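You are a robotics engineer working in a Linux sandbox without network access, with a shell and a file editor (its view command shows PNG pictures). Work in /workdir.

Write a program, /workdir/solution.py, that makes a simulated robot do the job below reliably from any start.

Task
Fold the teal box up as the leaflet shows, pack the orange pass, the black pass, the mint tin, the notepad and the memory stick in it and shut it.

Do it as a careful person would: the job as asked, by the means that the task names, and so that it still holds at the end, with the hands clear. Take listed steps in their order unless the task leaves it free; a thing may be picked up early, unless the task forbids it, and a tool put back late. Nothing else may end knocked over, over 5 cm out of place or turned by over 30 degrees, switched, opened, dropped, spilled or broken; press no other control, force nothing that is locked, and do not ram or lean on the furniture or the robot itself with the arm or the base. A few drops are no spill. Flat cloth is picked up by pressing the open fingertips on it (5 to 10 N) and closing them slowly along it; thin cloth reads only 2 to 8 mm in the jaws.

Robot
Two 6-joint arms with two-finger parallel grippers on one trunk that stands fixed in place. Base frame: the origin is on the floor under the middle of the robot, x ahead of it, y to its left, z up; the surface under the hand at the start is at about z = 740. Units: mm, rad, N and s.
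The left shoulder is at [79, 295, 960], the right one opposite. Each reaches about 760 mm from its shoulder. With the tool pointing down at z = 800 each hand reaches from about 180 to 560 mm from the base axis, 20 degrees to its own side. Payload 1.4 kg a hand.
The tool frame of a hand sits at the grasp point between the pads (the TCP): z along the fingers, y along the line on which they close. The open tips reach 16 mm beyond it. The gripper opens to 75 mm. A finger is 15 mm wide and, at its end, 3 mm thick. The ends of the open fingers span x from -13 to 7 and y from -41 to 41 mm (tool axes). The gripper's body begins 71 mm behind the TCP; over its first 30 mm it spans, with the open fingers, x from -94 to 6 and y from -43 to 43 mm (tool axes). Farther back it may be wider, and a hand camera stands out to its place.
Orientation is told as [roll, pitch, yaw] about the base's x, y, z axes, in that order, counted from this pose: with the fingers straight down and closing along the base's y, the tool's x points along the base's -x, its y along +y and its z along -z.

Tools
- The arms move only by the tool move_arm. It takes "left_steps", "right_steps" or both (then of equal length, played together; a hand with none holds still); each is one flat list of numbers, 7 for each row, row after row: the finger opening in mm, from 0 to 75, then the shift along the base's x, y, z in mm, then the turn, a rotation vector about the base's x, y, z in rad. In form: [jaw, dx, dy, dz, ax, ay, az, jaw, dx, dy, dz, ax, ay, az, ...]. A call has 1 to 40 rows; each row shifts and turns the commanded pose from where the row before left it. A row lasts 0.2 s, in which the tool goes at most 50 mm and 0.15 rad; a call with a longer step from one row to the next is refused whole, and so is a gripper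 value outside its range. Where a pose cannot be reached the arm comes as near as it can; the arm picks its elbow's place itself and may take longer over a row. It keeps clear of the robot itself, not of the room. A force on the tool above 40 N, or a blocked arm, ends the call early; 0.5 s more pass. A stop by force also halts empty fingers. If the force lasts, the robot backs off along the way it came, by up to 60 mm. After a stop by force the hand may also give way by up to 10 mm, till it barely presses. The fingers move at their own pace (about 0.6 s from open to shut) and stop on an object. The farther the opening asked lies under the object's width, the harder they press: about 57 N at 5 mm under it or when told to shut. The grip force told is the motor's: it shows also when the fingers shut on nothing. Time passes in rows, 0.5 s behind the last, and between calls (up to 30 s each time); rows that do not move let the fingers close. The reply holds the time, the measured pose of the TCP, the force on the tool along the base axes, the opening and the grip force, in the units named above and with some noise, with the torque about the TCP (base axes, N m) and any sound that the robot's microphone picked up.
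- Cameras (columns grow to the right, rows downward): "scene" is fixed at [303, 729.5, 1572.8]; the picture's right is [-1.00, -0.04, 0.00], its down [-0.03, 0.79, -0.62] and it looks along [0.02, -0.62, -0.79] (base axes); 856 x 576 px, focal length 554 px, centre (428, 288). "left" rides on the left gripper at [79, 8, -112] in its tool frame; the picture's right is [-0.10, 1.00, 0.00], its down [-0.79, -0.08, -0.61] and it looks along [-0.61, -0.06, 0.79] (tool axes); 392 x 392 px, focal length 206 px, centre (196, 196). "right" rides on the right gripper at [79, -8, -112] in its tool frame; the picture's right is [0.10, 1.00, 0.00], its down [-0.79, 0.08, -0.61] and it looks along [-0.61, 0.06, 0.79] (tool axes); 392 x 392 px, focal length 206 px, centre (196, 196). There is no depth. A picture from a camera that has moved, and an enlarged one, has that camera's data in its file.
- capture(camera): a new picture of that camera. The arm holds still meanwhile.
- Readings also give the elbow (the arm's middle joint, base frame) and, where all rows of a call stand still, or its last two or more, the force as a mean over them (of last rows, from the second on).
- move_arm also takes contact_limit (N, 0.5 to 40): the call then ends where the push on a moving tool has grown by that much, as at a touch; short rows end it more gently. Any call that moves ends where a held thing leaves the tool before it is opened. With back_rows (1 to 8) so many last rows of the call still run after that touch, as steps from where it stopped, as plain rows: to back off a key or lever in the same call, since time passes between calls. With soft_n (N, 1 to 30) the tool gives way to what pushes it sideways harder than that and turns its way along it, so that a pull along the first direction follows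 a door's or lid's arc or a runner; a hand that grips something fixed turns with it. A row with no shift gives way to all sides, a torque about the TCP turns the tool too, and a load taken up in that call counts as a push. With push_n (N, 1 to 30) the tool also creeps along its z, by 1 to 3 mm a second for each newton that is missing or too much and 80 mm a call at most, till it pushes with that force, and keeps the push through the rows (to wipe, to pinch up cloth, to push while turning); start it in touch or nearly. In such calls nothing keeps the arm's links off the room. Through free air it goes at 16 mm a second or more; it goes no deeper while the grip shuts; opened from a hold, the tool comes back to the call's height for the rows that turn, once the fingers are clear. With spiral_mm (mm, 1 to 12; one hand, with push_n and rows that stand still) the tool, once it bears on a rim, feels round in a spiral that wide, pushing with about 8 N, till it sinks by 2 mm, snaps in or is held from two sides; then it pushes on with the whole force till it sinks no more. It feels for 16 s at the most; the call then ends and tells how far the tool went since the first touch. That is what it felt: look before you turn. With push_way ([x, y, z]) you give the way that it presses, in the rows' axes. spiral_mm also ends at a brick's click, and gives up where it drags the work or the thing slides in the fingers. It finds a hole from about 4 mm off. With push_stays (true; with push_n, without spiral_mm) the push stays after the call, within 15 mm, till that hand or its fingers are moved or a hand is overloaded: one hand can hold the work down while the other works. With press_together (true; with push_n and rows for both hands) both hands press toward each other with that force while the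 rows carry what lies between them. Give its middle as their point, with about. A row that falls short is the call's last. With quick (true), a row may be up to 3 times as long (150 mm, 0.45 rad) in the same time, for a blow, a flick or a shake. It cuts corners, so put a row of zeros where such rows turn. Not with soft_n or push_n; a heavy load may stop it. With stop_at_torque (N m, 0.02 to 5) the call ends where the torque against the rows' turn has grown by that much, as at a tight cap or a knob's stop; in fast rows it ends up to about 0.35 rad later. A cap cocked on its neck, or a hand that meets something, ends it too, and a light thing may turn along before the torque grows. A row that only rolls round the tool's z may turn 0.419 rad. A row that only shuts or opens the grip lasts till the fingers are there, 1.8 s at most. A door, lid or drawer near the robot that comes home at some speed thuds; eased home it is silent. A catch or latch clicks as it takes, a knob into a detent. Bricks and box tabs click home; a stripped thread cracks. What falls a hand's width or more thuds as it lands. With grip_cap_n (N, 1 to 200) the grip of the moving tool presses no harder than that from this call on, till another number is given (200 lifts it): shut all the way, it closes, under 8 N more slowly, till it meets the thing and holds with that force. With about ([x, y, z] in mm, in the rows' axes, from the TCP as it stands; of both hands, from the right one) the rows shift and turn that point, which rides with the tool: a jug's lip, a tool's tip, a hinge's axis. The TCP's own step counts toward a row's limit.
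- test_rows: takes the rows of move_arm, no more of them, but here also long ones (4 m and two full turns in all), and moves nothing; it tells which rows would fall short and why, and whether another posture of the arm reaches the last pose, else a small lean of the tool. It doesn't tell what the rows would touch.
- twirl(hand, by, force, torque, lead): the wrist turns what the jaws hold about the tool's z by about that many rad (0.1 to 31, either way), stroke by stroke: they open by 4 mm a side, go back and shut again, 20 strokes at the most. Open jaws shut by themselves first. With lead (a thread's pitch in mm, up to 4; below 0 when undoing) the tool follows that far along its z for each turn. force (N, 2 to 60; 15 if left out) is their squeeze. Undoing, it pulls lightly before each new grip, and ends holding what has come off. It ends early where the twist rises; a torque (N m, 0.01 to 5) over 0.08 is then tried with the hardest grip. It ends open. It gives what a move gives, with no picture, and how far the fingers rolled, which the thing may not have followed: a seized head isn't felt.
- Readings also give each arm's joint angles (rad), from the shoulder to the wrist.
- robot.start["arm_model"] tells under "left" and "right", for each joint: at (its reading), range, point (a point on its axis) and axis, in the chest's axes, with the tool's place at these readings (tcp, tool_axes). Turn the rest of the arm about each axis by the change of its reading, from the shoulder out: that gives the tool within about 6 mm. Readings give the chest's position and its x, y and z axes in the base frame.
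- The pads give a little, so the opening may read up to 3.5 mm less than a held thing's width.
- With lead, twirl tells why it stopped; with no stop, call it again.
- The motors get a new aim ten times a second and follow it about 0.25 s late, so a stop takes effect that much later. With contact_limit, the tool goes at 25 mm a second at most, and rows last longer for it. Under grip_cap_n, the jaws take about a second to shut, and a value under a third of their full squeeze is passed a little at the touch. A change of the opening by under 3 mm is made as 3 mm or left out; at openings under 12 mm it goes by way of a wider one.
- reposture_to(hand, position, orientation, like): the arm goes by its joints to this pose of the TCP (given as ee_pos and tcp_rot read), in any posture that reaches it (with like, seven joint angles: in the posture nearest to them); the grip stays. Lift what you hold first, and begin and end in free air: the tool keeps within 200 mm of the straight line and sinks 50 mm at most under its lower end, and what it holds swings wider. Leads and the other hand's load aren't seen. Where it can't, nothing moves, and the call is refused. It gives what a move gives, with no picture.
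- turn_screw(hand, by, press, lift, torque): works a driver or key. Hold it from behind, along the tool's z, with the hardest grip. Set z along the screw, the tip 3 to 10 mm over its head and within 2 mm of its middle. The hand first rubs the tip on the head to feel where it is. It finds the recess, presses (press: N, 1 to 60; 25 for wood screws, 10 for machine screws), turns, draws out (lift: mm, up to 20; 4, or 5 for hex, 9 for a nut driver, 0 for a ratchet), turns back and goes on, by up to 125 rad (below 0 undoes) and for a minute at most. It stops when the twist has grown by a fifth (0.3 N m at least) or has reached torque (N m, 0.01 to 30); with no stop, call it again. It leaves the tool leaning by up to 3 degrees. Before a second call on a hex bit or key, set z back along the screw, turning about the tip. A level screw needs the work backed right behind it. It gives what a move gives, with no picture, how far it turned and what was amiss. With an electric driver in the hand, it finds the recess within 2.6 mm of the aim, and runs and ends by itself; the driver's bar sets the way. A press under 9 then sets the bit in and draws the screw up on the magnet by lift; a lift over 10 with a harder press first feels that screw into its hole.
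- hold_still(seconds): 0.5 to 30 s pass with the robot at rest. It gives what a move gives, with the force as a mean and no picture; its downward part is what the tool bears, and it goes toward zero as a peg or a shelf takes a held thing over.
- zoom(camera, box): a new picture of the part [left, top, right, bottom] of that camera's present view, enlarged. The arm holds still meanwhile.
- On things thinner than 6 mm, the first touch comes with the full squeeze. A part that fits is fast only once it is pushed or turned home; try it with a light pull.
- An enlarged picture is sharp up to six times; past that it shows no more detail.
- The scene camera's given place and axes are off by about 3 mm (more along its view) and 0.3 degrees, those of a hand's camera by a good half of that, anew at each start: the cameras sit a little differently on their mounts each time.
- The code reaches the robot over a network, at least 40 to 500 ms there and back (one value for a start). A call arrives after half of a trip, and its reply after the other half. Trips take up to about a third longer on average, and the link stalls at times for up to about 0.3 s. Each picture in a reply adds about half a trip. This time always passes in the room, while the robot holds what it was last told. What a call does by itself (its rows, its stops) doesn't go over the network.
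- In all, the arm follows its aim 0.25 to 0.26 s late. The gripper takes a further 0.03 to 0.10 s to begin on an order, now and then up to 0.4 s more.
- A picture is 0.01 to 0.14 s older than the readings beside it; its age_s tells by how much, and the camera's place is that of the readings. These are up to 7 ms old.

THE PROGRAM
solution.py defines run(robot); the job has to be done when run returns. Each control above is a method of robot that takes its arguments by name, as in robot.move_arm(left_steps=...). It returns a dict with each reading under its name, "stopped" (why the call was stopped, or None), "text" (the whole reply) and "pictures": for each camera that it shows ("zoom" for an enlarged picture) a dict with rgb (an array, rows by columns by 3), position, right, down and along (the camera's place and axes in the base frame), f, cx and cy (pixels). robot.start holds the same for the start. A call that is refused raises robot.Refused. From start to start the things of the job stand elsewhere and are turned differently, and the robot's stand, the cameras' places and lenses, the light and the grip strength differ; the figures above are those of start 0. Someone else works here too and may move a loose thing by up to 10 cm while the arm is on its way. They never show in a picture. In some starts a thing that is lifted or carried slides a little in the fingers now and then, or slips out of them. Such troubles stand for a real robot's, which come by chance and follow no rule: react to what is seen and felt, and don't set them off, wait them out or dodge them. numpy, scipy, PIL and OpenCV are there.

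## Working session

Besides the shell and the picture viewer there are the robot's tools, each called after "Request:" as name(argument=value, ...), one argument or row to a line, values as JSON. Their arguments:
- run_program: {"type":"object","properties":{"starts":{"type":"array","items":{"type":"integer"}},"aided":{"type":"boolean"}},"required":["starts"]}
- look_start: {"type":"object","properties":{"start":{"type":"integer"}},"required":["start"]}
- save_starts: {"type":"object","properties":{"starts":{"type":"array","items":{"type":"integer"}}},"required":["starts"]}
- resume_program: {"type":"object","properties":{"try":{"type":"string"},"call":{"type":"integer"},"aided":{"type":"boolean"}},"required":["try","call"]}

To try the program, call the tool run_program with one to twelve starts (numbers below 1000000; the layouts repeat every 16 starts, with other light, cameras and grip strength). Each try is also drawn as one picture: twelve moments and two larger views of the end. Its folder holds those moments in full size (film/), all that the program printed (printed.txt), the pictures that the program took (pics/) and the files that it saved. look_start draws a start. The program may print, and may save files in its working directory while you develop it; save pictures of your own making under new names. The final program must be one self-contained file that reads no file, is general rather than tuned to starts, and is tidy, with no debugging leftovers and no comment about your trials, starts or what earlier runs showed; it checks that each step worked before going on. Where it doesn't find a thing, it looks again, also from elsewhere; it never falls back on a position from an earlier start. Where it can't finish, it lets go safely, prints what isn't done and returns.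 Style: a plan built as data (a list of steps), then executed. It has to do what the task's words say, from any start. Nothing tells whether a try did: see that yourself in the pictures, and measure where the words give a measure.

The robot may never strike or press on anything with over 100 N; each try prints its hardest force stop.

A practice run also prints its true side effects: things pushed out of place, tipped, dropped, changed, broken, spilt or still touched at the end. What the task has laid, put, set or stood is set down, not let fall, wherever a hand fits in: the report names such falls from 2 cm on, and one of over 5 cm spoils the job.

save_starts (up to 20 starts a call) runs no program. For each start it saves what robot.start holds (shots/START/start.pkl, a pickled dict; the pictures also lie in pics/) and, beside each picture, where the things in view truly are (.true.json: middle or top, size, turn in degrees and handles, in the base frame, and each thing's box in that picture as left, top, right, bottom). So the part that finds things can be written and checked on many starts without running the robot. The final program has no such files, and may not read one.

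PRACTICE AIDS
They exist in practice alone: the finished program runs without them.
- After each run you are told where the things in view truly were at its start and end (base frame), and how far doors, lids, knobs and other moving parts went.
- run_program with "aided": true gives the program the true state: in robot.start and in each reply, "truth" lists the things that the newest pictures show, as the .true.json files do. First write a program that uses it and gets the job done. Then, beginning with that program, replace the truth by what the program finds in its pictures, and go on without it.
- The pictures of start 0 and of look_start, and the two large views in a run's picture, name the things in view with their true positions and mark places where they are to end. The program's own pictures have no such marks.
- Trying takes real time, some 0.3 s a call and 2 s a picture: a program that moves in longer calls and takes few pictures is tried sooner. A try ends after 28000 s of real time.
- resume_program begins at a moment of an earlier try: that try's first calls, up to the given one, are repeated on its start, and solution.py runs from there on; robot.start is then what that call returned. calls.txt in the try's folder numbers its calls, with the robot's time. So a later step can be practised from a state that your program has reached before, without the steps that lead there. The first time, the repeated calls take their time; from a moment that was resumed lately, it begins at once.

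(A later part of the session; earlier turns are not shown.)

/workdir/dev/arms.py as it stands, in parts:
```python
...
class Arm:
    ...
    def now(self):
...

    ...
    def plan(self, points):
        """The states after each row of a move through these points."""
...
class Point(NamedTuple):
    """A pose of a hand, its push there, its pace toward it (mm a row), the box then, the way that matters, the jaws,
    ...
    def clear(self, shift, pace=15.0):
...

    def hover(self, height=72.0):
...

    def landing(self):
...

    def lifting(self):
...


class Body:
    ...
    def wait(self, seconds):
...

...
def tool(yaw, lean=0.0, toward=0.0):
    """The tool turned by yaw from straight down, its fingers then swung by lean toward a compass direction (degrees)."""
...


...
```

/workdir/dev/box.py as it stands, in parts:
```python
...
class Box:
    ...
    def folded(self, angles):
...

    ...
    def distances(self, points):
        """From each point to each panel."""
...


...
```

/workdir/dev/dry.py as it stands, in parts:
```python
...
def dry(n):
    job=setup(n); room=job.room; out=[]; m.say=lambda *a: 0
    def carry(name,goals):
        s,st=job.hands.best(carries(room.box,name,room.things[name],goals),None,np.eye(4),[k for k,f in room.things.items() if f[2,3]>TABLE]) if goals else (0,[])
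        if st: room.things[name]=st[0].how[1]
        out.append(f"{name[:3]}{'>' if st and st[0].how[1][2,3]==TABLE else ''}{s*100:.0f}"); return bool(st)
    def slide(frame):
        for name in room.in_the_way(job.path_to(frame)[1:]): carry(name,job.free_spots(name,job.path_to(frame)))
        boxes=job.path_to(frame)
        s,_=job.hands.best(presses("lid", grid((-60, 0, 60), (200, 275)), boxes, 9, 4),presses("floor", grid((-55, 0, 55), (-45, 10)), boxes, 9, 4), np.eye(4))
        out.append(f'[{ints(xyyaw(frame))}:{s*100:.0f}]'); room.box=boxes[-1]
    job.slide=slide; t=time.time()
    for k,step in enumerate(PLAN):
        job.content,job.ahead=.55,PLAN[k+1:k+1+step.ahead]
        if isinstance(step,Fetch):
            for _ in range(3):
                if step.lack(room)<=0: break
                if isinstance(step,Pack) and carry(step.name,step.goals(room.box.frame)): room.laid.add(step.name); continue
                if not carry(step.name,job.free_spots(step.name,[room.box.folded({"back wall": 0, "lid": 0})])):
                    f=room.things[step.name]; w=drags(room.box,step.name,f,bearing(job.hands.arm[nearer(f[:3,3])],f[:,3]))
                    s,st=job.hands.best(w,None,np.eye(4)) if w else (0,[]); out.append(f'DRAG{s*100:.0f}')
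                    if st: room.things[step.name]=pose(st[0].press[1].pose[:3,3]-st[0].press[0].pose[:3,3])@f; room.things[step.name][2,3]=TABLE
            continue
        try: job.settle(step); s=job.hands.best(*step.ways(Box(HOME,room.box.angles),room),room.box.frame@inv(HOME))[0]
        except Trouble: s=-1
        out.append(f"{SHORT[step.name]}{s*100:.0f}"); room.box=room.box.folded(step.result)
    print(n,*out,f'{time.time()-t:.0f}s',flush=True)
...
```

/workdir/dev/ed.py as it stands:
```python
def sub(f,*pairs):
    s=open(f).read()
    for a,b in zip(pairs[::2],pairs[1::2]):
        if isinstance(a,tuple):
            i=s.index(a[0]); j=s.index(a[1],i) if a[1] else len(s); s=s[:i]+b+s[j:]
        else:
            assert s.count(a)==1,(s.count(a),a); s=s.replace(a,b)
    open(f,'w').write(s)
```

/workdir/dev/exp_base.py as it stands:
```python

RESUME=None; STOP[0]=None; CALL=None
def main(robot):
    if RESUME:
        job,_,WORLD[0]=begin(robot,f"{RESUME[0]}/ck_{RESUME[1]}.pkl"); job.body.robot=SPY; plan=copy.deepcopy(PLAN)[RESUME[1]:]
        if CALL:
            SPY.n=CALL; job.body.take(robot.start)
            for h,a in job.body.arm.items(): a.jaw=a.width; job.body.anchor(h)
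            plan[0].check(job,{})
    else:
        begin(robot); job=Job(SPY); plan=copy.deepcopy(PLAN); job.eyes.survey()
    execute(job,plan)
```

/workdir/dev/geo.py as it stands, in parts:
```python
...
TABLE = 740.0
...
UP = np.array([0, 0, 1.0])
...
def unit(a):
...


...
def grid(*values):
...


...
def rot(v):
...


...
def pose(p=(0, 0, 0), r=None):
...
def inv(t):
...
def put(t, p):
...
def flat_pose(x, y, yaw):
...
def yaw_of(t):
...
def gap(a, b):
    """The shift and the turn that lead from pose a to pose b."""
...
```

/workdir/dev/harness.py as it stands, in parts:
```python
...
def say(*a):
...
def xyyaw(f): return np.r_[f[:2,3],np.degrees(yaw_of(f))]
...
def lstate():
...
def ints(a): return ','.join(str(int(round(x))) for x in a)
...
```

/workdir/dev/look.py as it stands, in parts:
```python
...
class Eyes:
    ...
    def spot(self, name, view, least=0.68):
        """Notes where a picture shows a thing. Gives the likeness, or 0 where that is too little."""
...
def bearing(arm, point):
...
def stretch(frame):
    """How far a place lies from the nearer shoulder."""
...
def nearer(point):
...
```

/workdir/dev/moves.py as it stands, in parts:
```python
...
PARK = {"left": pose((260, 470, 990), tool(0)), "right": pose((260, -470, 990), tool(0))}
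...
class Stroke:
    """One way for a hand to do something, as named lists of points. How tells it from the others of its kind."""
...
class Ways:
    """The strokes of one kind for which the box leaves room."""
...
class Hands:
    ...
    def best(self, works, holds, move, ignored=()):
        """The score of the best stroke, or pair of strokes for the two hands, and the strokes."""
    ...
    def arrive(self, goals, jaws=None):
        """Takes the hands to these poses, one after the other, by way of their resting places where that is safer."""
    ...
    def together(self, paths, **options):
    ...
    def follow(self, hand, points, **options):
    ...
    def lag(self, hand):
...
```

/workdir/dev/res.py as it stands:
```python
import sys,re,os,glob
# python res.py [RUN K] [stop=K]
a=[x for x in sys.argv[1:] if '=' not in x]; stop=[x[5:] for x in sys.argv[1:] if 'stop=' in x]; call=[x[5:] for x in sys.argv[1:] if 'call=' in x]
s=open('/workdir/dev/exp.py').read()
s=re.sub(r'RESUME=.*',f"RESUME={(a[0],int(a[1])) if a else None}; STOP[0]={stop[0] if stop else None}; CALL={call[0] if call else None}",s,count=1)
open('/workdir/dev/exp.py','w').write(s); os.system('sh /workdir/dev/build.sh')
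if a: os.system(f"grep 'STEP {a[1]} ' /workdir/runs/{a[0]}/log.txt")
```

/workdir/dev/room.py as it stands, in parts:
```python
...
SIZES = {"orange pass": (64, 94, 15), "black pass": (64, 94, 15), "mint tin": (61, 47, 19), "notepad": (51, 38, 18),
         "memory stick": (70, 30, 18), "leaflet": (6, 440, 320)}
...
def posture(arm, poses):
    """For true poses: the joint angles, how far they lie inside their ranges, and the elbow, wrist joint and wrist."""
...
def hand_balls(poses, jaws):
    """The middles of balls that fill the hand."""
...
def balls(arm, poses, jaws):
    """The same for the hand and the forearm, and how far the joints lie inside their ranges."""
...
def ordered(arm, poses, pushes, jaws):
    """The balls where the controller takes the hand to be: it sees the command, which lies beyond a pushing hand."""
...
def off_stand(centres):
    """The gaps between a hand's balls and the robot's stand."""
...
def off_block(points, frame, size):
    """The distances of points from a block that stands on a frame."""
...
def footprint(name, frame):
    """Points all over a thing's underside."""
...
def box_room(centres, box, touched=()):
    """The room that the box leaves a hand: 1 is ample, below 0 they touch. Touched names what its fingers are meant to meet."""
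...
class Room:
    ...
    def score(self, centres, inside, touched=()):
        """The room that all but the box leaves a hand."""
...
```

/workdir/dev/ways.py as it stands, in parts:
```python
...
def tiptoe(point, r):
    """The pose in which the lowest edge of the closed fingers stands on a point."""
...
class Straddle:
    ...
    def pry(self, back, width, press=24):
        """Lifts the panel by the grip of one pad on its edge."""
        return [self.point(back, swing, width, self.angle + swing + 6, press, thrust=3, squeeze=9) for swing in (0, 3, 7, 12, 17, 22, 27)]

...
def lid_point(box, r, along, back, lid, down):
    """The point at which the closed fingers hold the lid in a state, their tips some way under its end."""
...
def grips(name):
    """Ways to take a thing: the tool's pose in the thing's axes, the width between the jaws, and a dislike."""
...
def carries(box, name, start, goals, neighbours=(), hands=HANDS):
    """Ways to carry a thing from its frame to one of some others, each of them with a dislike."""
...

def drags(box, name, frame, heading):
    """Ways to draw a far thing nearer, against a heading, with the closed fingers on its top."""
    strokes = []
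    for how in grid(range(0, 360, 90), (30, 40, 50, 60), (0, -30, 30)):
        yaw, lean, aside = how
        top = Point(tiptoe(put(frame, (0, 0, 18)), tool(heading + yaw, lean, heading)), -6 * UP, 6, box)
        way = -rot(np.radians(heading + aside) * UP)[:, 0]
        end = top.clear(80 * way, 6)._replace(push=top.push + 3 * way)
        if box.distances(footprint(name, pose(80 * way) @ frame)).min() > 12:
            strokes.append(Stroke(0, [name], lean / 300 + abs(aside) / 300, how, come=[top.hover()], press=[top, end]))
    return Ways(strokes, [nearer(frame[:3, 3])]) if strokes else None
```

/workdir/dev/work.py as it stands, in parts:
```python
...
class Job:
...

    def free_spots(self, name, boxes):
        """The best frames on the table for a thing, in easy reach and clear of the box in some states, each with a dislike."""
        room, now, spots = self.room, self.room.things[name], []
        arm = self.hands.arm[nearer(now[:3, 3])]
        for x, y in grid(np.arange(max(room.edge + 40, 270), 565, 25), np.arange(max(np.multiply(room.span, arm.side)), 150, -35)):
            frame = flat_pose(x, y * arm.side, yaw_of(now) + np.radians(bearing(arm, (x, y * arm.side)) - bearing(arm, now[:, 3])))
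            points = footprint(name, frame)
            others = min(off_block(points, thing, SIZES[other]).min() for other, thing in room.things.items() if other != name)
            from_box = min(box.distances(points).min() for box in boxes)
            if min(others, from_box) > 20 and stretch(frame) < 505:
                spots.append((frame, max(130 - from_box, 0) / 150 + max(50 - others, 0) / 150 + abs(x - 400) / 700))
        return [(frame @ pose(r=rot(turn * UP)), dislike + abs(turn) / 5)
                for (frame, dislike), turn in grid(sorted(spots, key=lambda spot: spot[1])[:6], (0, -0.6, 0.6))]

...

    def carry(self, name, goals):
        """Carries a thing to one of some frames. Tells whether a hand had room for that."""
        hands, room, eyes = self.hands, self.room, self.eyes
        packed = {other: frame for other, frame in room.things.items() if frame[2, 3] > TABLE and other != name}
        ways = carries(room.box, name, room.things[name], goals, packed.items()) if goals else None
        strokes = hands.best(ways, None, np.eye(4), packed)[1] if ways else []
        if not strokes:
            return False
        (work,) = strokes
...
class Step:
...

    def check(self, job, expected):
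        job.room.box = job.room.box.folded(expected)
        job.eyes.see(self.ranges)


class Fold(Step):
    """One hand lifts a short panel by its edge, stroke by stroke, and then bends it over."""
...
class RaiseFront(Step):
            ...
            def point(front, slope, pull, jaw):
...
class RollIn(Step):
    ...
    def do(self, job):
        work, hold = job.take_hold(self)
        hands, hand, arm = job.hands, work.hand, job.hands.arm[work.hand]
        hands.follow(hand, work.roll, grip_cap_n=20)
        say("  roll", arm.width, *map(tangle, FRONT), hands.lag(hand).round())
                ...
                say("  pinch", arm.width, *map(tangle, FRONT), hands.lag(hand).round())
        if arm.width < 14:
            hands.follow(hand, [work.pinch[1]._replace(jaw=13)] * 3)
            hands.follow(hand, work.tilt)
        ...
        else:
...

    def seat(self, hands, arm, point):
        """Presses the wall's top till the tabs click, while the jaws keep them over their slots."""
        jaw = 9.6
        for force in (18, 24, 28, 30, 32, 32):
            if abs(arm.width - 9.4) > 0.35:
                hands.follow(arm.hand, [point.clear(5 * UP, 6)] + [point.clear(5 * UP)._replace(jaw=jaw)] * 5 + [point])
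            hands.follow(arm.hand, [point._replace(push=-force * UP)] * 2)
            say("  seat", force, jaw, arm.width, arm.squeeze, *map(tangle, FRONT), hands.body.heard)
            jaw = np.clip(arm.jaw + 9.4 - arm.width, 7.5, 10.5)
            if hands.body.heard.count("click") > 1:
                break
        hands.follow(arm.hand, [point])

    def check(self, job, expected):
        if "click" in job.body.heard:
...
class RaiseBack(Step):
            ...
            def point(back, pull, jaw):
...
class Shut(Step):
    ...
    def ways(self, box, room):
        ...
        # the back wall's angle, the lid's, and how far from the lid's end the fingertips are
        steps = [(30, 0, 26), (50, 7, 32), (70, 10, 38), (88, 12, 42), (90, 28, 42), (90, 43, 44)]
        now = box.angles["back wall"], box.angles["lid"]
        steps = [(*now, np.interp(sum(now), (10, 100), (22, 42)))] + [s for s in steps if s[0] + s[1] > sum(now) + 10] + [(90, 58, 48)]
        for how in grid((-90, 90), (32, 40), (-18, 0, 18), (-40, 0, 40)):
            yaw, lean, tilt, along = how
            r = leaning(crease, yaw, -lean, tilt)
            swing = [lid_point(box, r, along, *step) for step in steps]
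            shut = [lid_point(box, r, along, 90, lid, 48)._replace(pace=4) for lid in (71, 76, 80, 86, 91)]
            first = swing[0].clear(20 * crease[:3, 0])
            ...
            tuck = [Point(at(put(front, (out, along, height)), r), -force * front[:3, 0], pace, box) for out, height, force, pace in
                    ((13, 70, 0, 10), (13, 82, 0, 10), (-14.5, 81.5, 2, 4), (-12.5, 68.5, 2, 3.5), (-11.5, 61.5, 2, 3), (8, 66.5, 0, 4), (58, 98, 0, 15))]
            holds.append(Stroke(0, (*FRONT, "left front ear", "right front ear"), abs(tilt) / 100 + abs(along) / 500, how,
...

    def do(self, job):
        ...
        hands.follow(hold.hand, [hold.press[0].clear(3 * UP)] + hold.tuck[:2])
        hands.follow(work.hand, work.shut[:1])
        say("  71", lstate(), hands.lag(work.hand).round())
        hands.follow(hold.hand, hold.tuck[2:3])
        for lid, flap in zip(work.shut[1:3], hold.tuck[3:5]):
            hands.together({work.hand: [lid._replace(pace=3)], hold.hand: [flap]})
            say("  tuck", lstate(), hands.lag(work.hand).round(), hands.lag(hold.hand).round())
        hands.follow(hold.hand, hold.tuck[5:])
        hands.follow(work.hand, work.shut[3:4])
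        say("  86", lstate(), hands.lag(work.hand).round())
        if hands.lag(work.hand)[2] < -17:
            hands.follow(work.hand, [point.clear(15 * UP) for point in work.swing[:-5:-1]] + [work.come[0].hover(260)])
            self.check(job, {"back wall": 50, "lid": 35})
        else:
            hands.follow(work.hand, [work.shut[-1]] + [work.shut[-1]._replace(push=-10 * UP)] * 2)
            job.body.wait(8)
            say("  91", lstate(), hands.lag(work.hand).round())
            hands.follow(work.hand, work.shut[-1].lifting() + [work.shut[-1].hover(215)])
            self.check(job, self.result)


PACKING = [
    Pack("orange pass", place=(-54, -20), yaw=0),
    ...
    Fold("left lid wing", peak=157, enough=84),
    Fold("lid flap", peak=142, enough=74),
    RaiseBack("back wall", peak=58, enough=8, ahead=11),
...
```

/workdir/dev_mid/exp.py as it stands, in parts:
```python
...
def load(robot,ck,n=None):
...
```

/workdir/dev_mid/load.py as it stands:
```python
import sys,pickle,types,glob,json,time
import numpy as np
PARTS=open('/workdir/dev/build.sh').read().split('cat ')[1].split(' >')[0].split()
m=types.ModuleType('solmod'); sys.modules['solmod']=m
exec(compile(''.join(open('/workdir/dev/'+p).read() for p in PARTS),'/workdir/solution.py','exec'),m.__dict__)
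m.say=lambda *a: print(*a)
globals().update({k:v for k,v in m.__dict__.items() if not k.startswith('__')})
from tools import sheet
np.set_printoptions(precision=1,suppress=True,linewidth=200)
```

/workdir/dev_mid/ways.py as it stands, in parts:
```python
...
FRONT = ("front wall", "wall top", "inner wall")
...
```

```bash
cd /workdir/dev; cp exp_base.py exp.py; cat > /tmp/e.py <<'EOF'
from ed import sub
sub('ways.py','self.angle + swing + 6, press, thrust=3','self.angle + swing + 6, min(press, 32 - swing / 2), thrust=3')
sub('work.py',
'        if arm.width < 14:\n            hands.follow(hand, [work.pinch[1]','        if 7.6 < arm.width < 14:\n            hands.follow(hand, [work.pinch[1]',
('    def seat(self','    def check(self, job, expected):\n        if "click"'),
'''    def seat(self, hands, arm, point):
        """Presses the wall's top till the tabs click, while a light grip keeps them over their slots."""
        raised, pressing = point.clear(5 * UP, 6), [point._replace(push=-force * UP) for force in (0, 18, 24, 24, 28, 28, 31, 31)]
        for jaw, cap in [(9.2, 36), (6.5, 12), (8.6, 36), (0, 12)] * 3:
            hands.follow(arm.hand, [raised._replace(jaw=13)] * 3 + [raised._replace(jaw=jaw)] * 5, grip_cap_n=cap)
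            hands.follow(arm.hand, pressing)
            say("  seat", jaw, arm.width, arm.squeeze, *map(tangle, FRONT), hands.body.heard, hands.body.reply[arm.hand + "_contact_force"])
            if hands.body.heard.count("click") > 1:
                hands.follow(arm.hand, [pressing[-1]._replace(jaw=14)] * 5)
                say("  home", arm.width, *map(tangle, FRONT), hands.body.reply[arm.hand + "_contact_force"])
                break
        hands.follow(arm.hand, [point])

''',
('''        steps = [(30, 0, 26), (50, 7, 32)''','''        for how in grid((-90, 90), (32, 40)'''),
'''        now = box.angles["back wall"], box.angles["lid"]
        stiff = [(30, 0, 26), (50, 7, 32), (70, 10, 38), (88, 12, 42), (90, 28, 46), (90, 43, 52)]
        stiff = [(*now, np.interp(sum(now), (10, 100), (22, 42)))] + [step for step in stiff if step[0] + step[1] > sum(now) + 10]
        limp = [(*now, 160), (max(now[0], 70), now[1], 160), (92, 58, 160), (91, 58, 110)]
        steps = (stiff if now[1] < 30 else limp) + [(90, 57, 60)]
''',
'''shut = [lid_point(box, r, along, 90, lid, 48)._replace(pace=4) for lid in (71, 76, 80, 86, 91)]''',
'''shut = [lid_point(box, r, along, 90, lid, 60)._replace(pace=3) for lid in (67, 72, 76, 80, 86, 91)]''',
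'''((13, 70, 0, 10), (13, 82, 0, 10), (-14.5, 81.5, 2, 4), (-12.5, 68.5, 2, 3.5), (-11.5, 61.5, 2, 3), (8, 66.5, 0, 4), (58, 98, 0, 15))]''',
'''((16, 70, 0, 10), (24, 102, 0, 10), (2, 95, 1, 6), (-17.5, 83, 4, 4), (-14.5, 69, 3, 3.5), (-12.5, 62, 3, 3),
                     (-11.5, 61.5, 2, 3), (8, 66.5, 0, 4), (58, 98, 0, 15))]''',
('''        hands.follow(work.hand, work.shut[:1])''','''PACKING = ['''),
'''        hands.follow(work.hand, work.shut[:1])
        say("  67", lstate(), hands.lag(work.hand).round())
        hands.follow(hold.hand, hold.tuck[2:4])
        say("  in", lstate(), hands.lag(work.hand).round(), hands.lag(hold.hand).round())
        for lid, flap in zip(work.shut[1:4], hold.tuck[4:7]):
            hands.together({work.hand: [lid], hold.hand: [flap]})
            say("  tuck", lstate(), hands.lag(work.hand).round(), hands.lag(hold.hand).round())
        tucked = hands.lag(work.hand)[2] > -6
        hands.follow(hold.hand, hold.tuck[7:])
        if tucked:
            hands.follow(work.hand, work.shut[4:] + [work.shut[-1]._replace(push=-10 * UP)] * 2)
            job.body.wait(12)
            say("  91", lstate(), hands.lag(work.hand).round())
            hands.follow(work.hand, work.shut[-1].lifting() + [work.shut[-1].hover(215)])
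        else:
            hands.follow(work.hand, [point.clear(15 * UP) for point in work.shut[2::-1]] + [work.swing[-1].hover(260)])
        job.body.wait(6)
        self.check(job, self.result if tucked else {"back wall": 55, "lid": 50})


''',
'Fold("lid flap", peak=142, enough=74)','Fold("lid flap", peak=133, enough=68)')
EOF
PYTHONPATH=. python /tmp/e.py; python res.py; cat > /tmp/d.py <<'EOF'
from load import *
n,(job,plan,W)=pickle.load(open('/workdir/runs/080_start19/ck_22.pkl','rb'))
room=job.room
print(xyyaw(room.box.frame),{k:round(v) for k,v in room.box.angles.items()},room.edge,room.span)
for k,f in room.things.items(): print(k,xyyaw(f),f[2,3])
name='mint tin'
for grip,width,dis in grips(name):
    p=room.things[name]@grip
    arm=job.hands.arm['left']
    c,inside=balls(arm,p,width+7)
    told,ti=ordered(arm,p,-2*UP,width+7)
    b=box_room(hand_balls(p,width+7),room.box,[name,'floor'])
    s=room.score(c,inside,[name,'floor'])
    if min(b,s)>-1.5: print(width,round(dis,2),'box',b.round(2),'room',s.round(2),'inside',inside.round(2),'stand',off_stand(told).min().round(1),posture(arm,p)[0].round(2))
print(arm.chain.range)
EOF
PYTHONPATH=. python /tmp/d.py; grep -E "STEP|slide|settle.*\] *$" /workdir/runs/080_start19/log.txt | tail -14 | cut -c1-200
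```

```text
[305]  slide 1.0 l(0, 200, 0, 0, 0) r(-55, -45, 0, 0, 0)
[368] STEP 14 RaiseFront front wall t 782 cpu 49
[382] STEP 15 RollIn front wall t 812 cpu 51
[408] STEP 16 Fold right lid wing t 863 cpu 52
[453] STEP 17 Fold left lid wing t 964 cpu 56
[453]  settle [-1.0] [ 395. -150.    0.]
[453]  slide 1.0 l(0, 200, 0, 0, 0) r(-55, -45, 0, 0, 0)
[517] STEP 18 Fold lid flap t 1106 cpu 63
[567] STEP 19 RaiseBack back wall t 1212 cpu 67
[567]  settle [0.72, 1.0, 0.92, 0.53, -0.19, 0.76, 0.74] l('left lid wing', 0) r(60, -35, 0, 18, 0) [375. -30. -10.]
[567]  slide 1.0 l(0, 275, 0, 0, 0) r(-55, -45, 0, 0, 0)
[592] STEP 20 Pack orange pass t 1265 cpu 72
[607] STEP 21 Pack black pass t 1301 cpu 73
[621] STEP 22 Pack mint tin t 1334 cpu 75Traceback (most recent call last):
  File "/tmp/d.py", line 1, in <module>
    from load import *
  File "/workdir/dev/load.py", line 5, in <module>
    exec(compile(''.join(open('/workdir/dev/'+p).read() for p in PARTS),'/workdir/solution.py','exec'),m.__dict__)
    ~~~~^^^^^^^^^^^^^^^^^^^^^^^^^^^^^^^^^^^^^^^^^^^^^^^^^^^^^^^^^^^^^^^^^^^^^^^^^^^^^^^^^^^^^^^^^^^^^^^^^^^^^^^^^^
  File "/workdir/solution.py", line 8, in <module>
    import cv2
ModuleNotFoundError: No module named 'cv2'
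```

```bash
cd /workdir/dev; echo $PYTHONPATH; cat > py <<'EOF'
#!/bin/sh
cd /workdir/dev; OMP_NUM_THREADS=1 PYTHONPATH=.:$PYTHONPATH exec python "$@"
EOF
chmod +x py; ./py /tmp/d.py
```

```text
[377.  -57.1  -6.6] {'floor': 0, 'left side': 89, 'right side': 90, 'left front ear': 90, 'right front ear': 90, 'left back ear': 92, 'right back ear': 98, 'front wall': 90, 'wall top': 80, 'inner wall': 100, 'back wall': 10, 'lid': 0, 'left lid wing': 84, 'right lid wing': 95, 'lid flap': 78} 213.73781552408565 (np.float64(-556.4340061389063), np.float64(409.67340996222174))
leaflet [646.6 -90.  -12. ] 740.0
orange pass [322.  -71.3 173. ] 743.0
black pass [427.6 -85.  174. ] 743.0
mint tin [ 271.5  263.9 -118. ] 740.0
notepad [374.6 349.7 -27.5] 740.0
memory stick [ 468.2  408.9 -153. ] 740.0
47 0.32 box 0.19 room -0.25 inside 0.64 stand -19.6 [ 1.   0.7  2.4  0.6  2.3 -0.9]
47 0.56 box -0.33 room -0.21 inside 0.74 stand -18.3 [ 1.   0.7  2.3  0.8  2.2 -1. ]
47 0.56 box 0.87 room -0.66 inside 0.54 stand -30.6 [ 1.1  0.6  2.5  0.5  2.4 -0.7]
47 0.24 box -0.61 room -0.2 inside 0.52 stand -17.0 [ 0.9  0.5  2.5  0.4  2.1 -1.1]
47 0.48 box -0.98 room -0.14 inside 0.67 stand -10.8 [ 0.9  0.6  2.4  0.6  2.1 -1.1]
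47 0.48 box 0.72 room -0.47 inside 0.39 stand -25.2 [ 1.   0.5  2.7  0.2  2.2 -1. ]
47 0.16 box -0.35 room -0.05 inside 0.43 stand -12.0 [ 0.8  0.4  2.6  0.3  2.  -1.2]
47 0.08 box -0.71 room 0.19 inside 0.38 stand -4.9 [ 0.6  0.2  2.7  0.3  1.8 -1.4]
47 0.0 box -1.0 room 0.5 inside 0.38 stand 4.1 [ 0.4  0.1  2.7  0.3  1.6 -1.6]
47 0.08 box -1.02 room 0.69 inside 0.21 stand 14.6 [ 0.2  0.1  2.6  0.4  1.4 -1.8]
47 0.16 box -1.03 room -0.02 inside -0.01 stand 25.9 [ 0.1  0.2  2.5  0.6  1.2 -2. ]
47 0.24 box -1.17 room -0.73 inside -0.22 stand 37.3 [-0.1  0.4  2.4  0.7  1.1 -2.3]
47 0.48 box -1.1 room -0.3 inside -0.09 stand 59.9 [-0.   0.5  2.2  0.9  1.1 -2.1]
47 0.48 box 0.09 room -1.26 inside -0.38 stand 16.4 [-0.2  0.3  2.6  0.6  1.  -2.4]
47 0.32 box -1.18 room -1.45 inside -0.43 stand 48.0 [-0.2  0.6  2.3  0.9  1.  -2.5]
47 0.56 box -1.0 room -0.9 inside -0.27 stand 70.3 [-0.1  0.6  2.1  1.1  1.  -2.3]
47 0.32 box -0.2 room -1.0 inside 0.63 stand 75.2 [-0.4  0.8  2.   1.   1.1  0.5]
47 0.56 box 0.51 room -0.12 inside 0.69 stand 66.7 [-0.4  0.8  2.1  0.9  1.   0.4]
47 0.56 box -0.51 room -1.0 inside 0.5 stand 81.7 [-0.3  0.8  2.   1.1  1.1  0.7]
47 0.24 box -0.95 room -1.0 inside 0.87 stand 70.7 [-0.3  0.7  2.2  0.7  1.1  0.7]
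47 0.48 box 0.38 room -0.21 inside 0.77 stand 53.2 [-0.4  0.6  2.3  0.6  1.   0.5]
47 0.48 box -1.13 room -1.0 inside 0.7 stand 83.7 [-0.2  0.8  2.1  0.9  1.2  0.8]
47 0.16 box -1.06 room 0.32 inside 0.72 stand 64.3 [-0.2  0.5  2.3  0.6  1.3  0.8]
47 0.08 box -1.02 room 1.83 inside 0.58 stand 53.6 [-0.1  0.3  2.5  0.4  1.4  0.9]
47 0.0 box -0.96 room 1.58 inside 0.48 stand 38.9 [0.  0.2 2.6 0.3 1.6 1.1]
47 0.08 box -1.11 room 1.34 inside 0.4 stand 26.6 [0.2 0.1 2.7 0.3 1.8 1.3]
47 0.16 box -0.79 room 1.09 inside 0.37 stand 16.3 [0.4 0.1 2.7 0.3 2.  1.4]
47 0.24 box -1.08 room 0.78 inside 0.39 stand 8.5 [0.6 0.2 2.7 0.3 2.2 1.7]
47 0.48 box 0.31 room 0.32 inside 0.2 stand -4.9 [0.6 0.  2.9 0.1 2.2 1.7]
47 0.48 box -1.3 room 1.24 inside 0.42 stand 21.7 [0.6 0.3 2.5 0.6 2.2 1.7]
47 0.32 box -0.58 room 0.44 inside 0.13 stand 3.6 [0.8 0.3 2.6 0.5 2.4 1.9]
47 0.56 box 0.61 room 0.14 inside 0.04 stand -3.7 [0.8 0.2 2.8 0.3 2.4 2. ]
47 0.56 box -1.21 room 0.68 inside 0.2 stand 10.6 [0.7 0.5 2.4 0.7 2.3 1.9]
61 0.42 box -1.21 room -0.1 inside 0.27 stand 89.4 [ 0.3  1.   1.6  1.3  1.7 -0.1]
61 0.66 box -1.26 room -0.08 inside 0.22 stand 89.9 [ 0.3  1.   1.6  1.4  1.6 -0.3]
61 0.66 box -1.21 room -0.08 inside 0.26 stand 89.2 [0.4 1.  1.6 1.4 1.8 0.1]
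61 0.34 box -1.12 room 0.02 inside 0.54 stand 89.1 [ 0.3  0.9  1.8  1.1  1.7 -0.1]
61 0.58 box -1.21 room -0.18 inside 0.47 stand 92.2 [ 0.2  0.9  1.8  1.1  1.5 -0.3]
61 0.58 box -1.21 room -0.18 inside 0.53 stand 74.2 [0.4 0.8 1.9 1.1 1.8 0.1]
61 0.26 box -1.21 room 1.61 inside 0.77 stand 62.4 [ 0.3  0.7  2.   0.8  1.6 -0.2]
61 0.18 box -1.0 room 1.77 inside 0.8 stand 34.9 [ 0.3  0.5  2.3  0.6  1.6 -0.2]
61 0.1 box -0.77 room 0.62 inside 0.58 stand 8.4 [ 0.3  0.3  2.5  0.4  1.6 -0.2]
61 0.18 box -0.15 room -0.33 inside 0.37 stand -14.9 [ 0.2  0.1  2.7  0.1  1.5 -0.3]
61 0.26 box 0.86 room -1.11 inside 0.17 stand -34.6 [ 0.1 -0.   2.9 -0.1  1.4 -0.3]
61 0.58 box 2.03 room -1.44 inside 0.09 stand -42.0 [-0.2 -0.   3.  -0.2  1.1 -0.5]
61 0.58 box 4.85 room -1.47 inside -0.16 stand -43.8 [-0.5  0.4  3.1 -0.7  0.9  2.2]
[[-2.6  3. ]
 [-1.5  2.1]
 [ 0.   3.1]
 [-1.5  1.5]
 [ 0.   3.1]
 [-2.1  2.1]]
```

```bash
cd /workdir/dev; cat > /tmp/e.py <<'EOF'
from ed import sub
sub('ways.py',('def drags(',None),'''def drags(box, name, frame, heading, goals):
    """Ways to draw a thing along the table to one of some frames, with the closed fingers on its top."""
    strokes = []
    for (goal, dislike), yaw, lean, aside in grid(goals, range(0, 360, 90), (0, 15, 30, 40, 50, 60), (0, -70, 70)):
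        top = Point(tiptoe(put(frame, (0, 0, 18)), tool(heading + aside + yaw, lean, heading + aside)), -6 * UP, 6, box)
        shift = gap(frame, goal)[:3]
        end = top.clear(shift, 6)._replace(push=top.push + 3 * unit(shift))
        strokes.append(Stroke(0, [name], dislike + lean / 300 + abs(aside) / 700, (yaw, lean, aside), come=[top.hover()], press=[top, end]))
    return Ways(strokes)
''')
sub('work.py',('    def free_spots(','    def carry('),'''    def suited(self, name, frames, boxes, least):
        """The best of some frames for a thing, in easy reach and clear of the box in some states, each with a dislike."""
        room, spots = self.room, []
        for frame in frames:
            points = footprint(name, frame)
            others = min(off_block(points, thing, SIZES[other]).min() for other, thing in room.things.items() if other != name)
            from_box = min(box.distances(points).min() for box in boxes)
            if min(others, from_box) > least and frame[0, 3] >= max(room.edge + 40, 260):
                spots.append((frame, (max(130 - from_box, 0) + max(50 - others, 0) + max(stretch(frame) - 490, 0)) / 150 + abs(frame[0, 3] - 400) / 700))
        return sorted(spots, key=lambda spot: spot[1])[:6]

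    def free_spots(self, name, boxes):
        """Frames on the table to which a thing may be carried, each with a dislike."""
        now = self.room.things[name]
        arm = self.hands.arm[nearer(now[:3, 3])]
        places = grid(range(270, 565, 25), arm.side * np.arange(max(np.multiply(self.room.span, arm.side)), 150, -35))
        frames = [flat_pose(*place, yaw_of(now) + np.radians(bearing(arm, place) - bearing(arm, now[:, 3]))) for place in places]
        spots = self.suited(name, [frame for frame in frames if stretch(frame) < 505], boxes, 20)
        return [(frame @ pose(r=rot(turn * UP)), dislike + abs(turn) / 5) for (frame, dislike), turn in grid(spots, (0, -0.6, 0.6))]

    def bring(self, name):
        """Puts a thing where it is easy to take; one that no hand can grip is drawn along the table."""
        hands, room, frame = self.hands, self.room, self.room.things[name]
        flat = [room.box.folded({"back wall": 0, "lid": 0})]
        if not self.carry(name, self.free_spots(name, flat)) and frame[2, 3] == TABLE:
            goals = self.suited(name, [pose(80 * rot(turn * UP)[:, 0]) @ frame for turn in np.radians(range(0, 360, 30))], flat, 8)[:3]
            heading = bearing(hands.arm[nearer(frame[:3, 3])], frame[:, 3])
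            for work in hands.best(drags(room.box, name, frame, heading, goals), None, np.eye(4))[1] if goals else ():
                say(" drag", name, work.how)
                hands.arrive(PARK | {work.hand: work.come[0].pose}, {work.hand: 0})
                top, end = work.press
                hands.follow(work.hand, top.landing() + [end] + end.lifting() + [end.hover()])
                room.things[name] = end.pose @ inv(top.pose) @ frame

''')
sub('work.py','room.things[name] = end.pose @ inv(top.pose) @ frame','room.things[name] = pose(gap(top.pose, end.pose)[:3] * (1, 1, 0)) @ frame')
sub('dry.py',('                if not carry(step.name,job.free','            continue'),'''                job.carry=carry; job.hands.arrive=job.hands.follow=lambda *a,**k: 0; f=room.things[step.name]; job.bring(step.name); out.append('bring'+ints(xyyaw(room.things[step.name])[:2]))
''')
EOF
./py /tmp/e.py; cat > /tmp/d.py <<'EOF'
from load import *
n,(job,plan,W)=pickle.load(open('/workdir/runs/080_start19/ck_22.pkl','rb'))
room=job.room
name='mint tin'
job.hands.arrive=job.hands.follow=lambda *a,**k: 0
def carry(name,goals):
    s,st=job.hands.best(carries(room.box,name,room.things[name],goals),None,np.eye(4),[k for k,f in room.things.items() if f[2,3]>TABLE]) if goals else (0,[])
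    print('carry',s); return bool(st)
job.carry=carry
t=time.time(); job.bring(name); print(xyyaw(room.things[name]),time.time()-t)
carry(name,plan[0].goals(room.box.frame))
EOF
./py /tmp/d.py; (./py dry.py 3,6,10,2 & ./py dry.py 4,14,7,13; wait)
```

```text
carry -1.0
 drag mint tin (180, 15, -70)
[ 271.5  343.9 -118. ] 0.22452855110168457
carry 0.8446137025624838
4 bla>76 bring520,-443 not>58 bring520,414 ora0 [395,-180,-10:96] Rs96 Rs77 ora0 min>92 [515,-60,-10:100] Ls46 Ls82 Lf80 Lb75 [395,-30,0:96] Rf75 Rb65 [415,-60,-10:100] T96 F66 F41 [395,-60,0:100] Rw98 [395,-30,-20:100] Lw27 Fl100 B98 ora100 bla92 min100 not90 mem92 Lid65 20s
3 bla>76 bring395,-568 mem>84 bring470,404 Rs100 Rs79 Ls72 Ls61 [435,-180,0:100] Lf80 Lb75 [335,-180,10:100] Rf80 Rb65 [355,-180,10:100] T100 [355,-180,0:100] F71 F48 Rw68 [415,-180,10:100] Lw99 Fl95 [355,-90,-10:100] B96 ora100 bla92 min-100 min>25 bring270,404 min79 not73 mem92 Lid100 20s
14 bla>44 bring495,-310 not>76 bring395,638 [335,60,-20:96] Rs92 Rs84 [435,90,20:96] Ls100 Ls85 Lf80 Lb62 [335,60,-10:96] Rf80 Rb73 [335,60,0:100] T97 F61 F45 Rw100 [395,60,-10:100] Lw100 Fl100 B80 ora100 bla84 min76 not92 mem92 Lid82 24s
6 bla0 bring613,-275 bla0 bring573,-344 min>76 bring395,647 mem-100 bring635,414 mem-100 bring565,454 [415,150,20:96] Rs68 Rs78 not>93 [495,120,20:96] Ls70 Ls82 Lf80 Lb75 [375,60,0:92] Rf80 Rb69 [395,30,-10:100] T75 [395,0,-10:100] F65 F45 [375,30,-10:100] Rw96 [395,30,-20:100] Lw55 Fl100 [375,30,0:100] B96 ora100 bla21 min92 not100 mem52 Lid92 27s
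10 bla>64 bring545,-301 Rs100 Rs96 [355,180,160:100] Ls100 Ls85 ora>100 [335,180,170:100] Lf80 Lb65 [435,180,180:100] Rf80 Rb75 [395,180,180:100] T100 F71 F48 [495,180,160:100] Rw96 [435,150,160:100] Lw98 Fl100 ora>88 [355,60,170:100] B80 ora55 bla81 min84 not84 mem100 Lid92 25s
7 mem>76 bring395,596 [375,-150,0:100] Rs98 Rs89 [435,-150,10:100] Ls100 Ls92 [435,-120,0:100] Lf80 Lb75 [355,-60,10:100] Rf80 Rb65 T100 F71 F47 Rw100 [375,-60,-10:100] Lw100 Fl100 B96 ora100 bla92 min100 not92 mem92 Lid92 30s
13 [355,-150,20:100] Rs100 Rs85 [375,-120,20:100] Ls91 Ls89 not>100 [435,-90,10:100] Lf80 Lb62 [355,-60,10:100] Rf80 Rb65 T100 F71 F47 Rw100 [395,-90,0:100] Lw100 Fl100 [395,-60,0:100] B96 ora100 bla84 min100 not92 mem92 Lid100 25s
2 mem>76 bring395,474 [375,-90,-20:100] Rs96 Rs89 [415,-90,-20:100] Ls100 Ls80 [435,-90,-20:100] Lf70 Lb75 [355,-120,0:100] Rf78 Rb65 T100 F71 F48 Rw100 [355,-120,-10:100] Lw93 Fl100 [355,-90,-10:100] B96 ora100 bla84 min100 not48 mem92 Lid100 29s
```

```bash
cd /workdir/dev; cat > /tmp/e.py <<'EOF'
from ed import sub
sub('work.py','least and frame[0, 3] >= max(room.edge + 40, 260):','least and frame[0, 3] >= max(room.edge + 40, 260) and room.span[0] <= frame[1, 3] <= room.span[1]:')
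EOF
./py /tmp/e.py; python res.py
```

```text
(no output)
```

Request:
run_program(
  starts=[32,34,35,36,39,40,41,42,43,44,45,47],
  aided=true,
)

```text
start 32: the program ran to its end; ended at 950 s after 471 calls; force stops 0; side effects: none; picture: runs/082_start32/film.png
truly, at the start (base frame, mm): teal box middle [365.0, -128.0, 741.0], turned -2.0 degrees; orange pass middle [271.0, -389.0, 748.0], turned -129.0 degrees; teal box inside top [365.0, -126.0, 743.0], turned -2.0 degrees; black pass middle [449.0, -418.0, 748.0], turned 164.0 degrees; mint tin middle [298.0, 353.0, 749.0], turned -4.0 degrees; notepad middle [403.0, 476.0, 749.0], turned -64.0 degrees; memory stick middle [384.0, 349.0, 749.0], turned 103.0 degrees; teal box left side middle [232.0, -122.0, 741.0], turned to 0.0 degrees (shut 90.0, open 0.0); teal box back wall middle [370.0, -9.0, 741.0], turned to -0.0 degrees (shut 90.0, open 0.0); teal box left back ear middle [237.0, -5.0, 741.0], turned to 0.0 degrees (shut 90.0, open 0.0); teal box left lid wing middle [252.0, 112.0, 741.0], turned to 0.0 degrees (shut 90.0, open 0.0); teal box front wall middle [360.0, -246.0, 741.0], turned to -0.0 degrees (shut 90.0, open 0.0); teal box left front ear middle [227.0, -239.0, 741.0], turned to -0.0 degrees (shut 90.0, open 0.0); teal box lid middle [374.0, 104.0, 741.0], turned to 0.0 degrees (shut 90.0, open 0.0); teal box lid flap middle [379.0, 212.0, 741.0], turned to 0.0 degrees (shut 90.0, open 0.0); teal box wall top middle [358.0, -276.0, 741.0], turned to -0.0 degrees (shut 90.0, open 0.0)
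truly, at the end (base frame, mm): teal box middle [338.0, -33.0, 742.0], turned 4.0 degrees; orange pass middle [271.0, -389.0, 748.0], turned -129.0 degrees; teal box inside top [337.0, -31.0, 743.0], turned 4.0 degrees; black pass middle [449.0, -418.0, 748.0], turned 164.0 degrees; mint tin middle [298.0, 354.0, 749.0], turned -4.0 degrees; notepad middle [403.0, 476.0, 749.0], turned -64.0 degrees; memory stick middle [386.0, 369.0, 749.0], turned 95.0 degrees; teal box inner wall middle [350.0, -209.0, 747.0], turned to 3.8 degrees (shut 90.0, open 0.0); teal box wall top middle [348.0, -181.0, 742.0], turned to 6.9 degrees (shut 90.0, open 0.0); teal box front wall middle [346.0, -151.0, 742.0], turned to -0.0 degrees (shut 90.0, open 0.0); teal box left front ear middle [265.0, -130.0, 770.0], turned to 82.0 degrees (shut 90.0, open 0.0); teal box right front ear middle [423.0, -115.0, 771.0], turned to 91.0 degrees (shut 90.0, open 0.0); teal box left side middle [229.0, -40.0, 768.0], turned to 85.8 degrees (shut 90.0, open 0.0); teal box right side middle [446.0, -25.0, 768.0], turned to 84.6 degrees (shut 90.0, open 0.0); teal box left back ear middle [253.0, 48.0, 770.0], turned to 93.2 degrees (shut 90.0, open 0.0); teal box right back ear middle [412.0, 55.0, 771.0], turned to 100.9 degrees (shut 90.0, open 0.0)
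truly, parts that move: teal box left side turns from 90 (shut) to 0 (open) degrees: 0 at the start, 0 to 159.5 on the way, 85.8 at the end; teal box back wall turns from 90 (shut) to 0 (open) degrees: -0 at the start, -0 to 0.1 on the way, -0 at the end; teal box left back ear turns from 90 (shut) to 0 (open) degrees: 0 at the start, -73.9 to 157 on the way, 93.2 at the end; teal box left lid wing turns from 90 (shut) to 0 (open) degrees: 0 at the start, 0 to 0.1 on the way, 0.1 at the end; teal box front wall turns from 90 (shut) to 0 (open) degrees: -0 at the start, -0.1 to 0.2 on the way, -0 at the end; teal box left front ear turns from 90 (shut) to 0 (open) degrees: -0 at the start, -73.9 to 139.3 on the way, 82 at the end; teal box lid turns from 90 (shut) to 0 (open) degrees: 0 at the start, 0 to 0 on the way, 0 at the end; teal box lid flap turns from 90 (shut) to 0 (open) degrees: 0 at the start, 0 to 0 on the way, 0 at the end
EXC

start 34: the program ran to its end; ended at 1058 s after 506 calls; force stops 0; side effects: none; picture: runs/082_start34/film.png
truly, at the start (base frame, mm): teal box middle [419.0, -103.0, 741.0], turned -3.0 degrees; orange pass middle [321.0, -409.0, 748.0], turned 29.0 degrees; teal box inside top [419.0, -102.0, 743.0], turned -3.0 degrees; black pass middle [567.0, -400.0, 748.0], turned 39.0 degrees; mint tin middle [531.0, 318.0, 749.0], turned 171.0 degrees; notepad middle [352.0, 313.0, 749.0], turned 52.0 degrees; memory stick middle [613.0, 414.0, 749.0], turned 155.0 degrees; teal box left lid wing middle [308.0, 137.0, 741.0], turned to 0.0 degrees (shut 90.0, open 0.0); teal box left back ear middle [292.0, 21.0, 741.0], turned to 0.0 degrees (shut 90.0, open 0.0); teal box lid middle [431.0, 128.0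, 741.0], turned to 0.0 degrees (shut 90.0, open 0.0); teal box back wall middle [425.0, 15.0, 741.0], turned to -0.0 degrees (shut 90.0, open 0.0); teal box left front ear middle [280.0, -214.0, 741.0], turned to -0.0 degrees (shut 90.0, open 0.0); teal box left side middle [286.0, -97.0, 741.0], turned to 0.0 degrees (shut 90.0, open 0.0); teal box lid flap middle [436.0, 236.0, 741.0], turned to 0.0 degrees (shut 90.0, open 0.0); teal box front wall middle [413.0, -222.0, 741.0], turned to -0.0 degrees (shut 90.0, open 0.0); teal box wall top middle [411.0, -251.0, 741.0], turned to -0.0 degrees (shut 90.0, open 0.0)
truly, at the end (base frame, mm): teal box middle [356.0, -11.0, 742.0], turned -5.0 degrees; orange pass middle [321.0, -409.0, 748.0], turned 29.0 degrees; teal box inside top [356.0, -9.0, 743.0], turned -5.0 degrees; black pass middle [567.0, -400.0, 748.0], turned 39.0 degrees; mint tin middle [531.0, 318.0, 749.0], turned 171.0 degrees; notepad middle [352.0, 380.0, 749.0], turned 82.0 degrees; memory stick middle [385.0, 473.0, 749.0], turned 169.0 degrees; teal box inner wall middle [340.0, -187.0, 748.0], turned to 2.8 degrees (shut 90.0, open 0.0); teal box wall top middle [343.0, -158.0, 742.0], turned to 8.3 degrees (shut 90.0, open 0.0); teal box front wall middle [345.0, -128.0, 742.0], turned to -0.0 degrees (shut 90.0, open 0.0); teal box left front ear middle [269.0, -94.0, 770.0], turned to 85.2 degrees (shut 90.0, open 0.0); teal box right front ear middle [428.0, -102.0, 771.0], turned to 96.2 degrees (shut 90.0, open 0.0); teal box left side middle [248.0, -1.0, 768.0], turned to 85.8 degrees (shut 90.0, open 0.0); teal box right side middle [465.0, -20.0, 768.0], turned to 84.5 degrees (shut 90.0, open 0.0); teal box left back ear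 middle [285.0, 83.0, 770.0], turned to 92.9 degrees (shut 90.0, open 0.0); teal box right back ear middle [443.0, 65.0, 771.0], turned to 100.7 degrees (shut 90.0, open 0.0)
truly, parts that move: teal box left lid wing turns from 90 (shut) to 0 (open) degrees: 0 at the start, 0 to 0.1 on the way, 0.1 at the end; teal box left back ear turns from 90 (shut) to 0 (open) degrees: 0 at the start, -77.2 to 156.6 on the way, 92.9 at the end; teal box lid turns from 90 (shut) to 0 (open) degrees: 0 at the start, 0 to 0 on the way, 0 at the end; teal box back wall turns from 90 (shut) to 0 (open) degrees: -0 at the start, -0 to 0.2 on the way, -0 at the end; teal box left front ear turns from 90 (shut) to 0 (open) degrees: -0 at the start, -77.3 to 144.5 on the way, 85.2 at the end; teal box left side turns from 90 (shut) to 0 (open) degrees: 0 at the start, 0 to 160.5 on the way, 85.8 at the end; teal box lid flap turns from 90 (shut) to 0 (open) degrees: 0 at the start, 0 to 0 on the way, 0 at the end; teal box front wall turns from 90 (shut) to 0 (open) degrees: -0 at the start, -0.1 to -0 on the way, -0 at the end
EXC

start 35: the program ran to its end; ended at 1748 s after 725 calls; force stops 0; side effects: none; picture: runs/082_start35/film.png
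truly, at the start (base frame, mm): teal box middle [374.0, -178.0, 741.0], turned 15.0 degrees; orange pass middle [288.0, -488.0, 748.0], turned 118.0 degrees; teal box inside top [374.0, -176.0, 743.0], turned 15.0 degrees; black pass middle [593.0, -508.0, 748.0], turned 126.0 degrees; mint tin middle [272.0, 257.0, 749.0], turned 60.0 degrees; notepad middle [374.0, 344.0, 749.0], turned 155.0 degrees; memory stick middle [613.0, 230.0, 749.0], turned 9.0 degrees; teal box left side middle [245.0, -211.0, 741.0], turned to 0.0 degrees (shut 90.0, open 0.0); teal box left front ear middle [275.0, -325.0, 741.0], turned to -0.0 degrees (shut 90.0, open 0.0); teal box front wall middle [404.0, -292.0, 741.0], turned to -0.0 degrees (shut 90.0, open 0.0); teal box lid middle [315.0, 46.0, 741.0], turned to 0.0 degrees (shut 90.0, open 0.0); teal box wall top middle [412.0, -321.0, 741.0], turned to -0.0 degrees (shut 90.0, open 0.0); teal box lid flap middle [288.0, 151.0, 741.0], turned to 0.0 degrees (shut 90.0, open 0.0); teal box left lid wing middle [196.0, 18.0, 741.0], turned to 0.0 degrees (shut 90.0, open 0.0); teal box inner wall middle [419.0, -349.0, 741.0], turned to -0.0 degrees (shut 90.0, open 0.0); teal box left back ear middle [216.0, -98.0, 741.0], turned to 0.0 degrees (shut 90.0, open 0.0)
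truly, at the end (base frame, mm): teal box middle [467.0, -2.0, 741.0], turned 8.0 degrees; orange pass middle [418.0, -37.0, 751.0], turned -172.0 degrees; teal box inside top [467.0, 0.0, 743.0], turned 8.0 degrees; black pass middle [522.0, -24.0, 751.0], turned -172.0 degrees; mint tin middle [426.0, 43.0, 752.0], turned 7.0 degrees; notepad middle [384.0, 337.0, 749.0], turned 156.0 degrees; memory stick middle [464.0, 402.0, 749.0], turned 27.0 degrees; teal box lid flap middle [421.0, 332.0, 768.0], turned to 20.7 degrees (shut 90.0, open 0.0); green lanyard head middle [300.0, -839.0, 795.0], turned -90.0 degrees; teal box lid middle [436.0, 226.0, 754.0], turned to -3.7 degrees (shut 90.0, open 0.0); teal box right lid wing middle [536.0, 242.0, 775.0], turned to 92.5 degrees (shut 90.0, open 0.0); teal box left lid wing middle [335.0, 215.0, 775.0], turned to 90.4 degrees (shut 90.0, open 0.0); long lanyard rest middle [291.0, -915.0, 765.0], turned -90.0 degrees; pass sleeve middle [200.0, -911.0, 784.0], turned -90.0 degrees
truly, parts that move: teal box left side turns from 90 (shut) to 0 (open) degrees: 0 at the start, 0 to 160.2 on the way, 90.5 at the end; teal box left front ear turns from 90 (shut) to 0 (open) degrees: -0 at the start, -76.2 to 141.4 on the way, 89.6 at the end; teal box front wall turns from 90 (shut) to 0 (open) degrees: -0 at the start, -0.1 to 90.6 on the way, 89.5 at the end; teal box lid turns from 90 (shut) to 0 (open) degrees: 0 at the start, -5.2 to 10.6 on the way, -3.7 at the end; teal box wall top turns from 90 (shut) to 0 (open) degrees: -0 at the start, -0 to 98.2 on the way, 89.7 at the end; teal box lid flap turns from 90 (shut) to 0 (open) degrees: 0 at the start, 0 to 129.4 on the way, 20.7 at the end; teal box left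 lid wing turns from 90 (shut) to 0 (open) degrees: 0 at the start, 0 to 151.8 on the way, 90.4 at the end; teal box inner wall turns from 90 (shut) to 0 (open) degrees: -0 at the start, -0.4 to 109.3 on the way, 89.5 at the end
EXC

start 36: the program ran to its end; ended at 922 s after 608 calls; force stops 0; side effects: welcome set orange on the floor; picture: runs/082_start36/film.png
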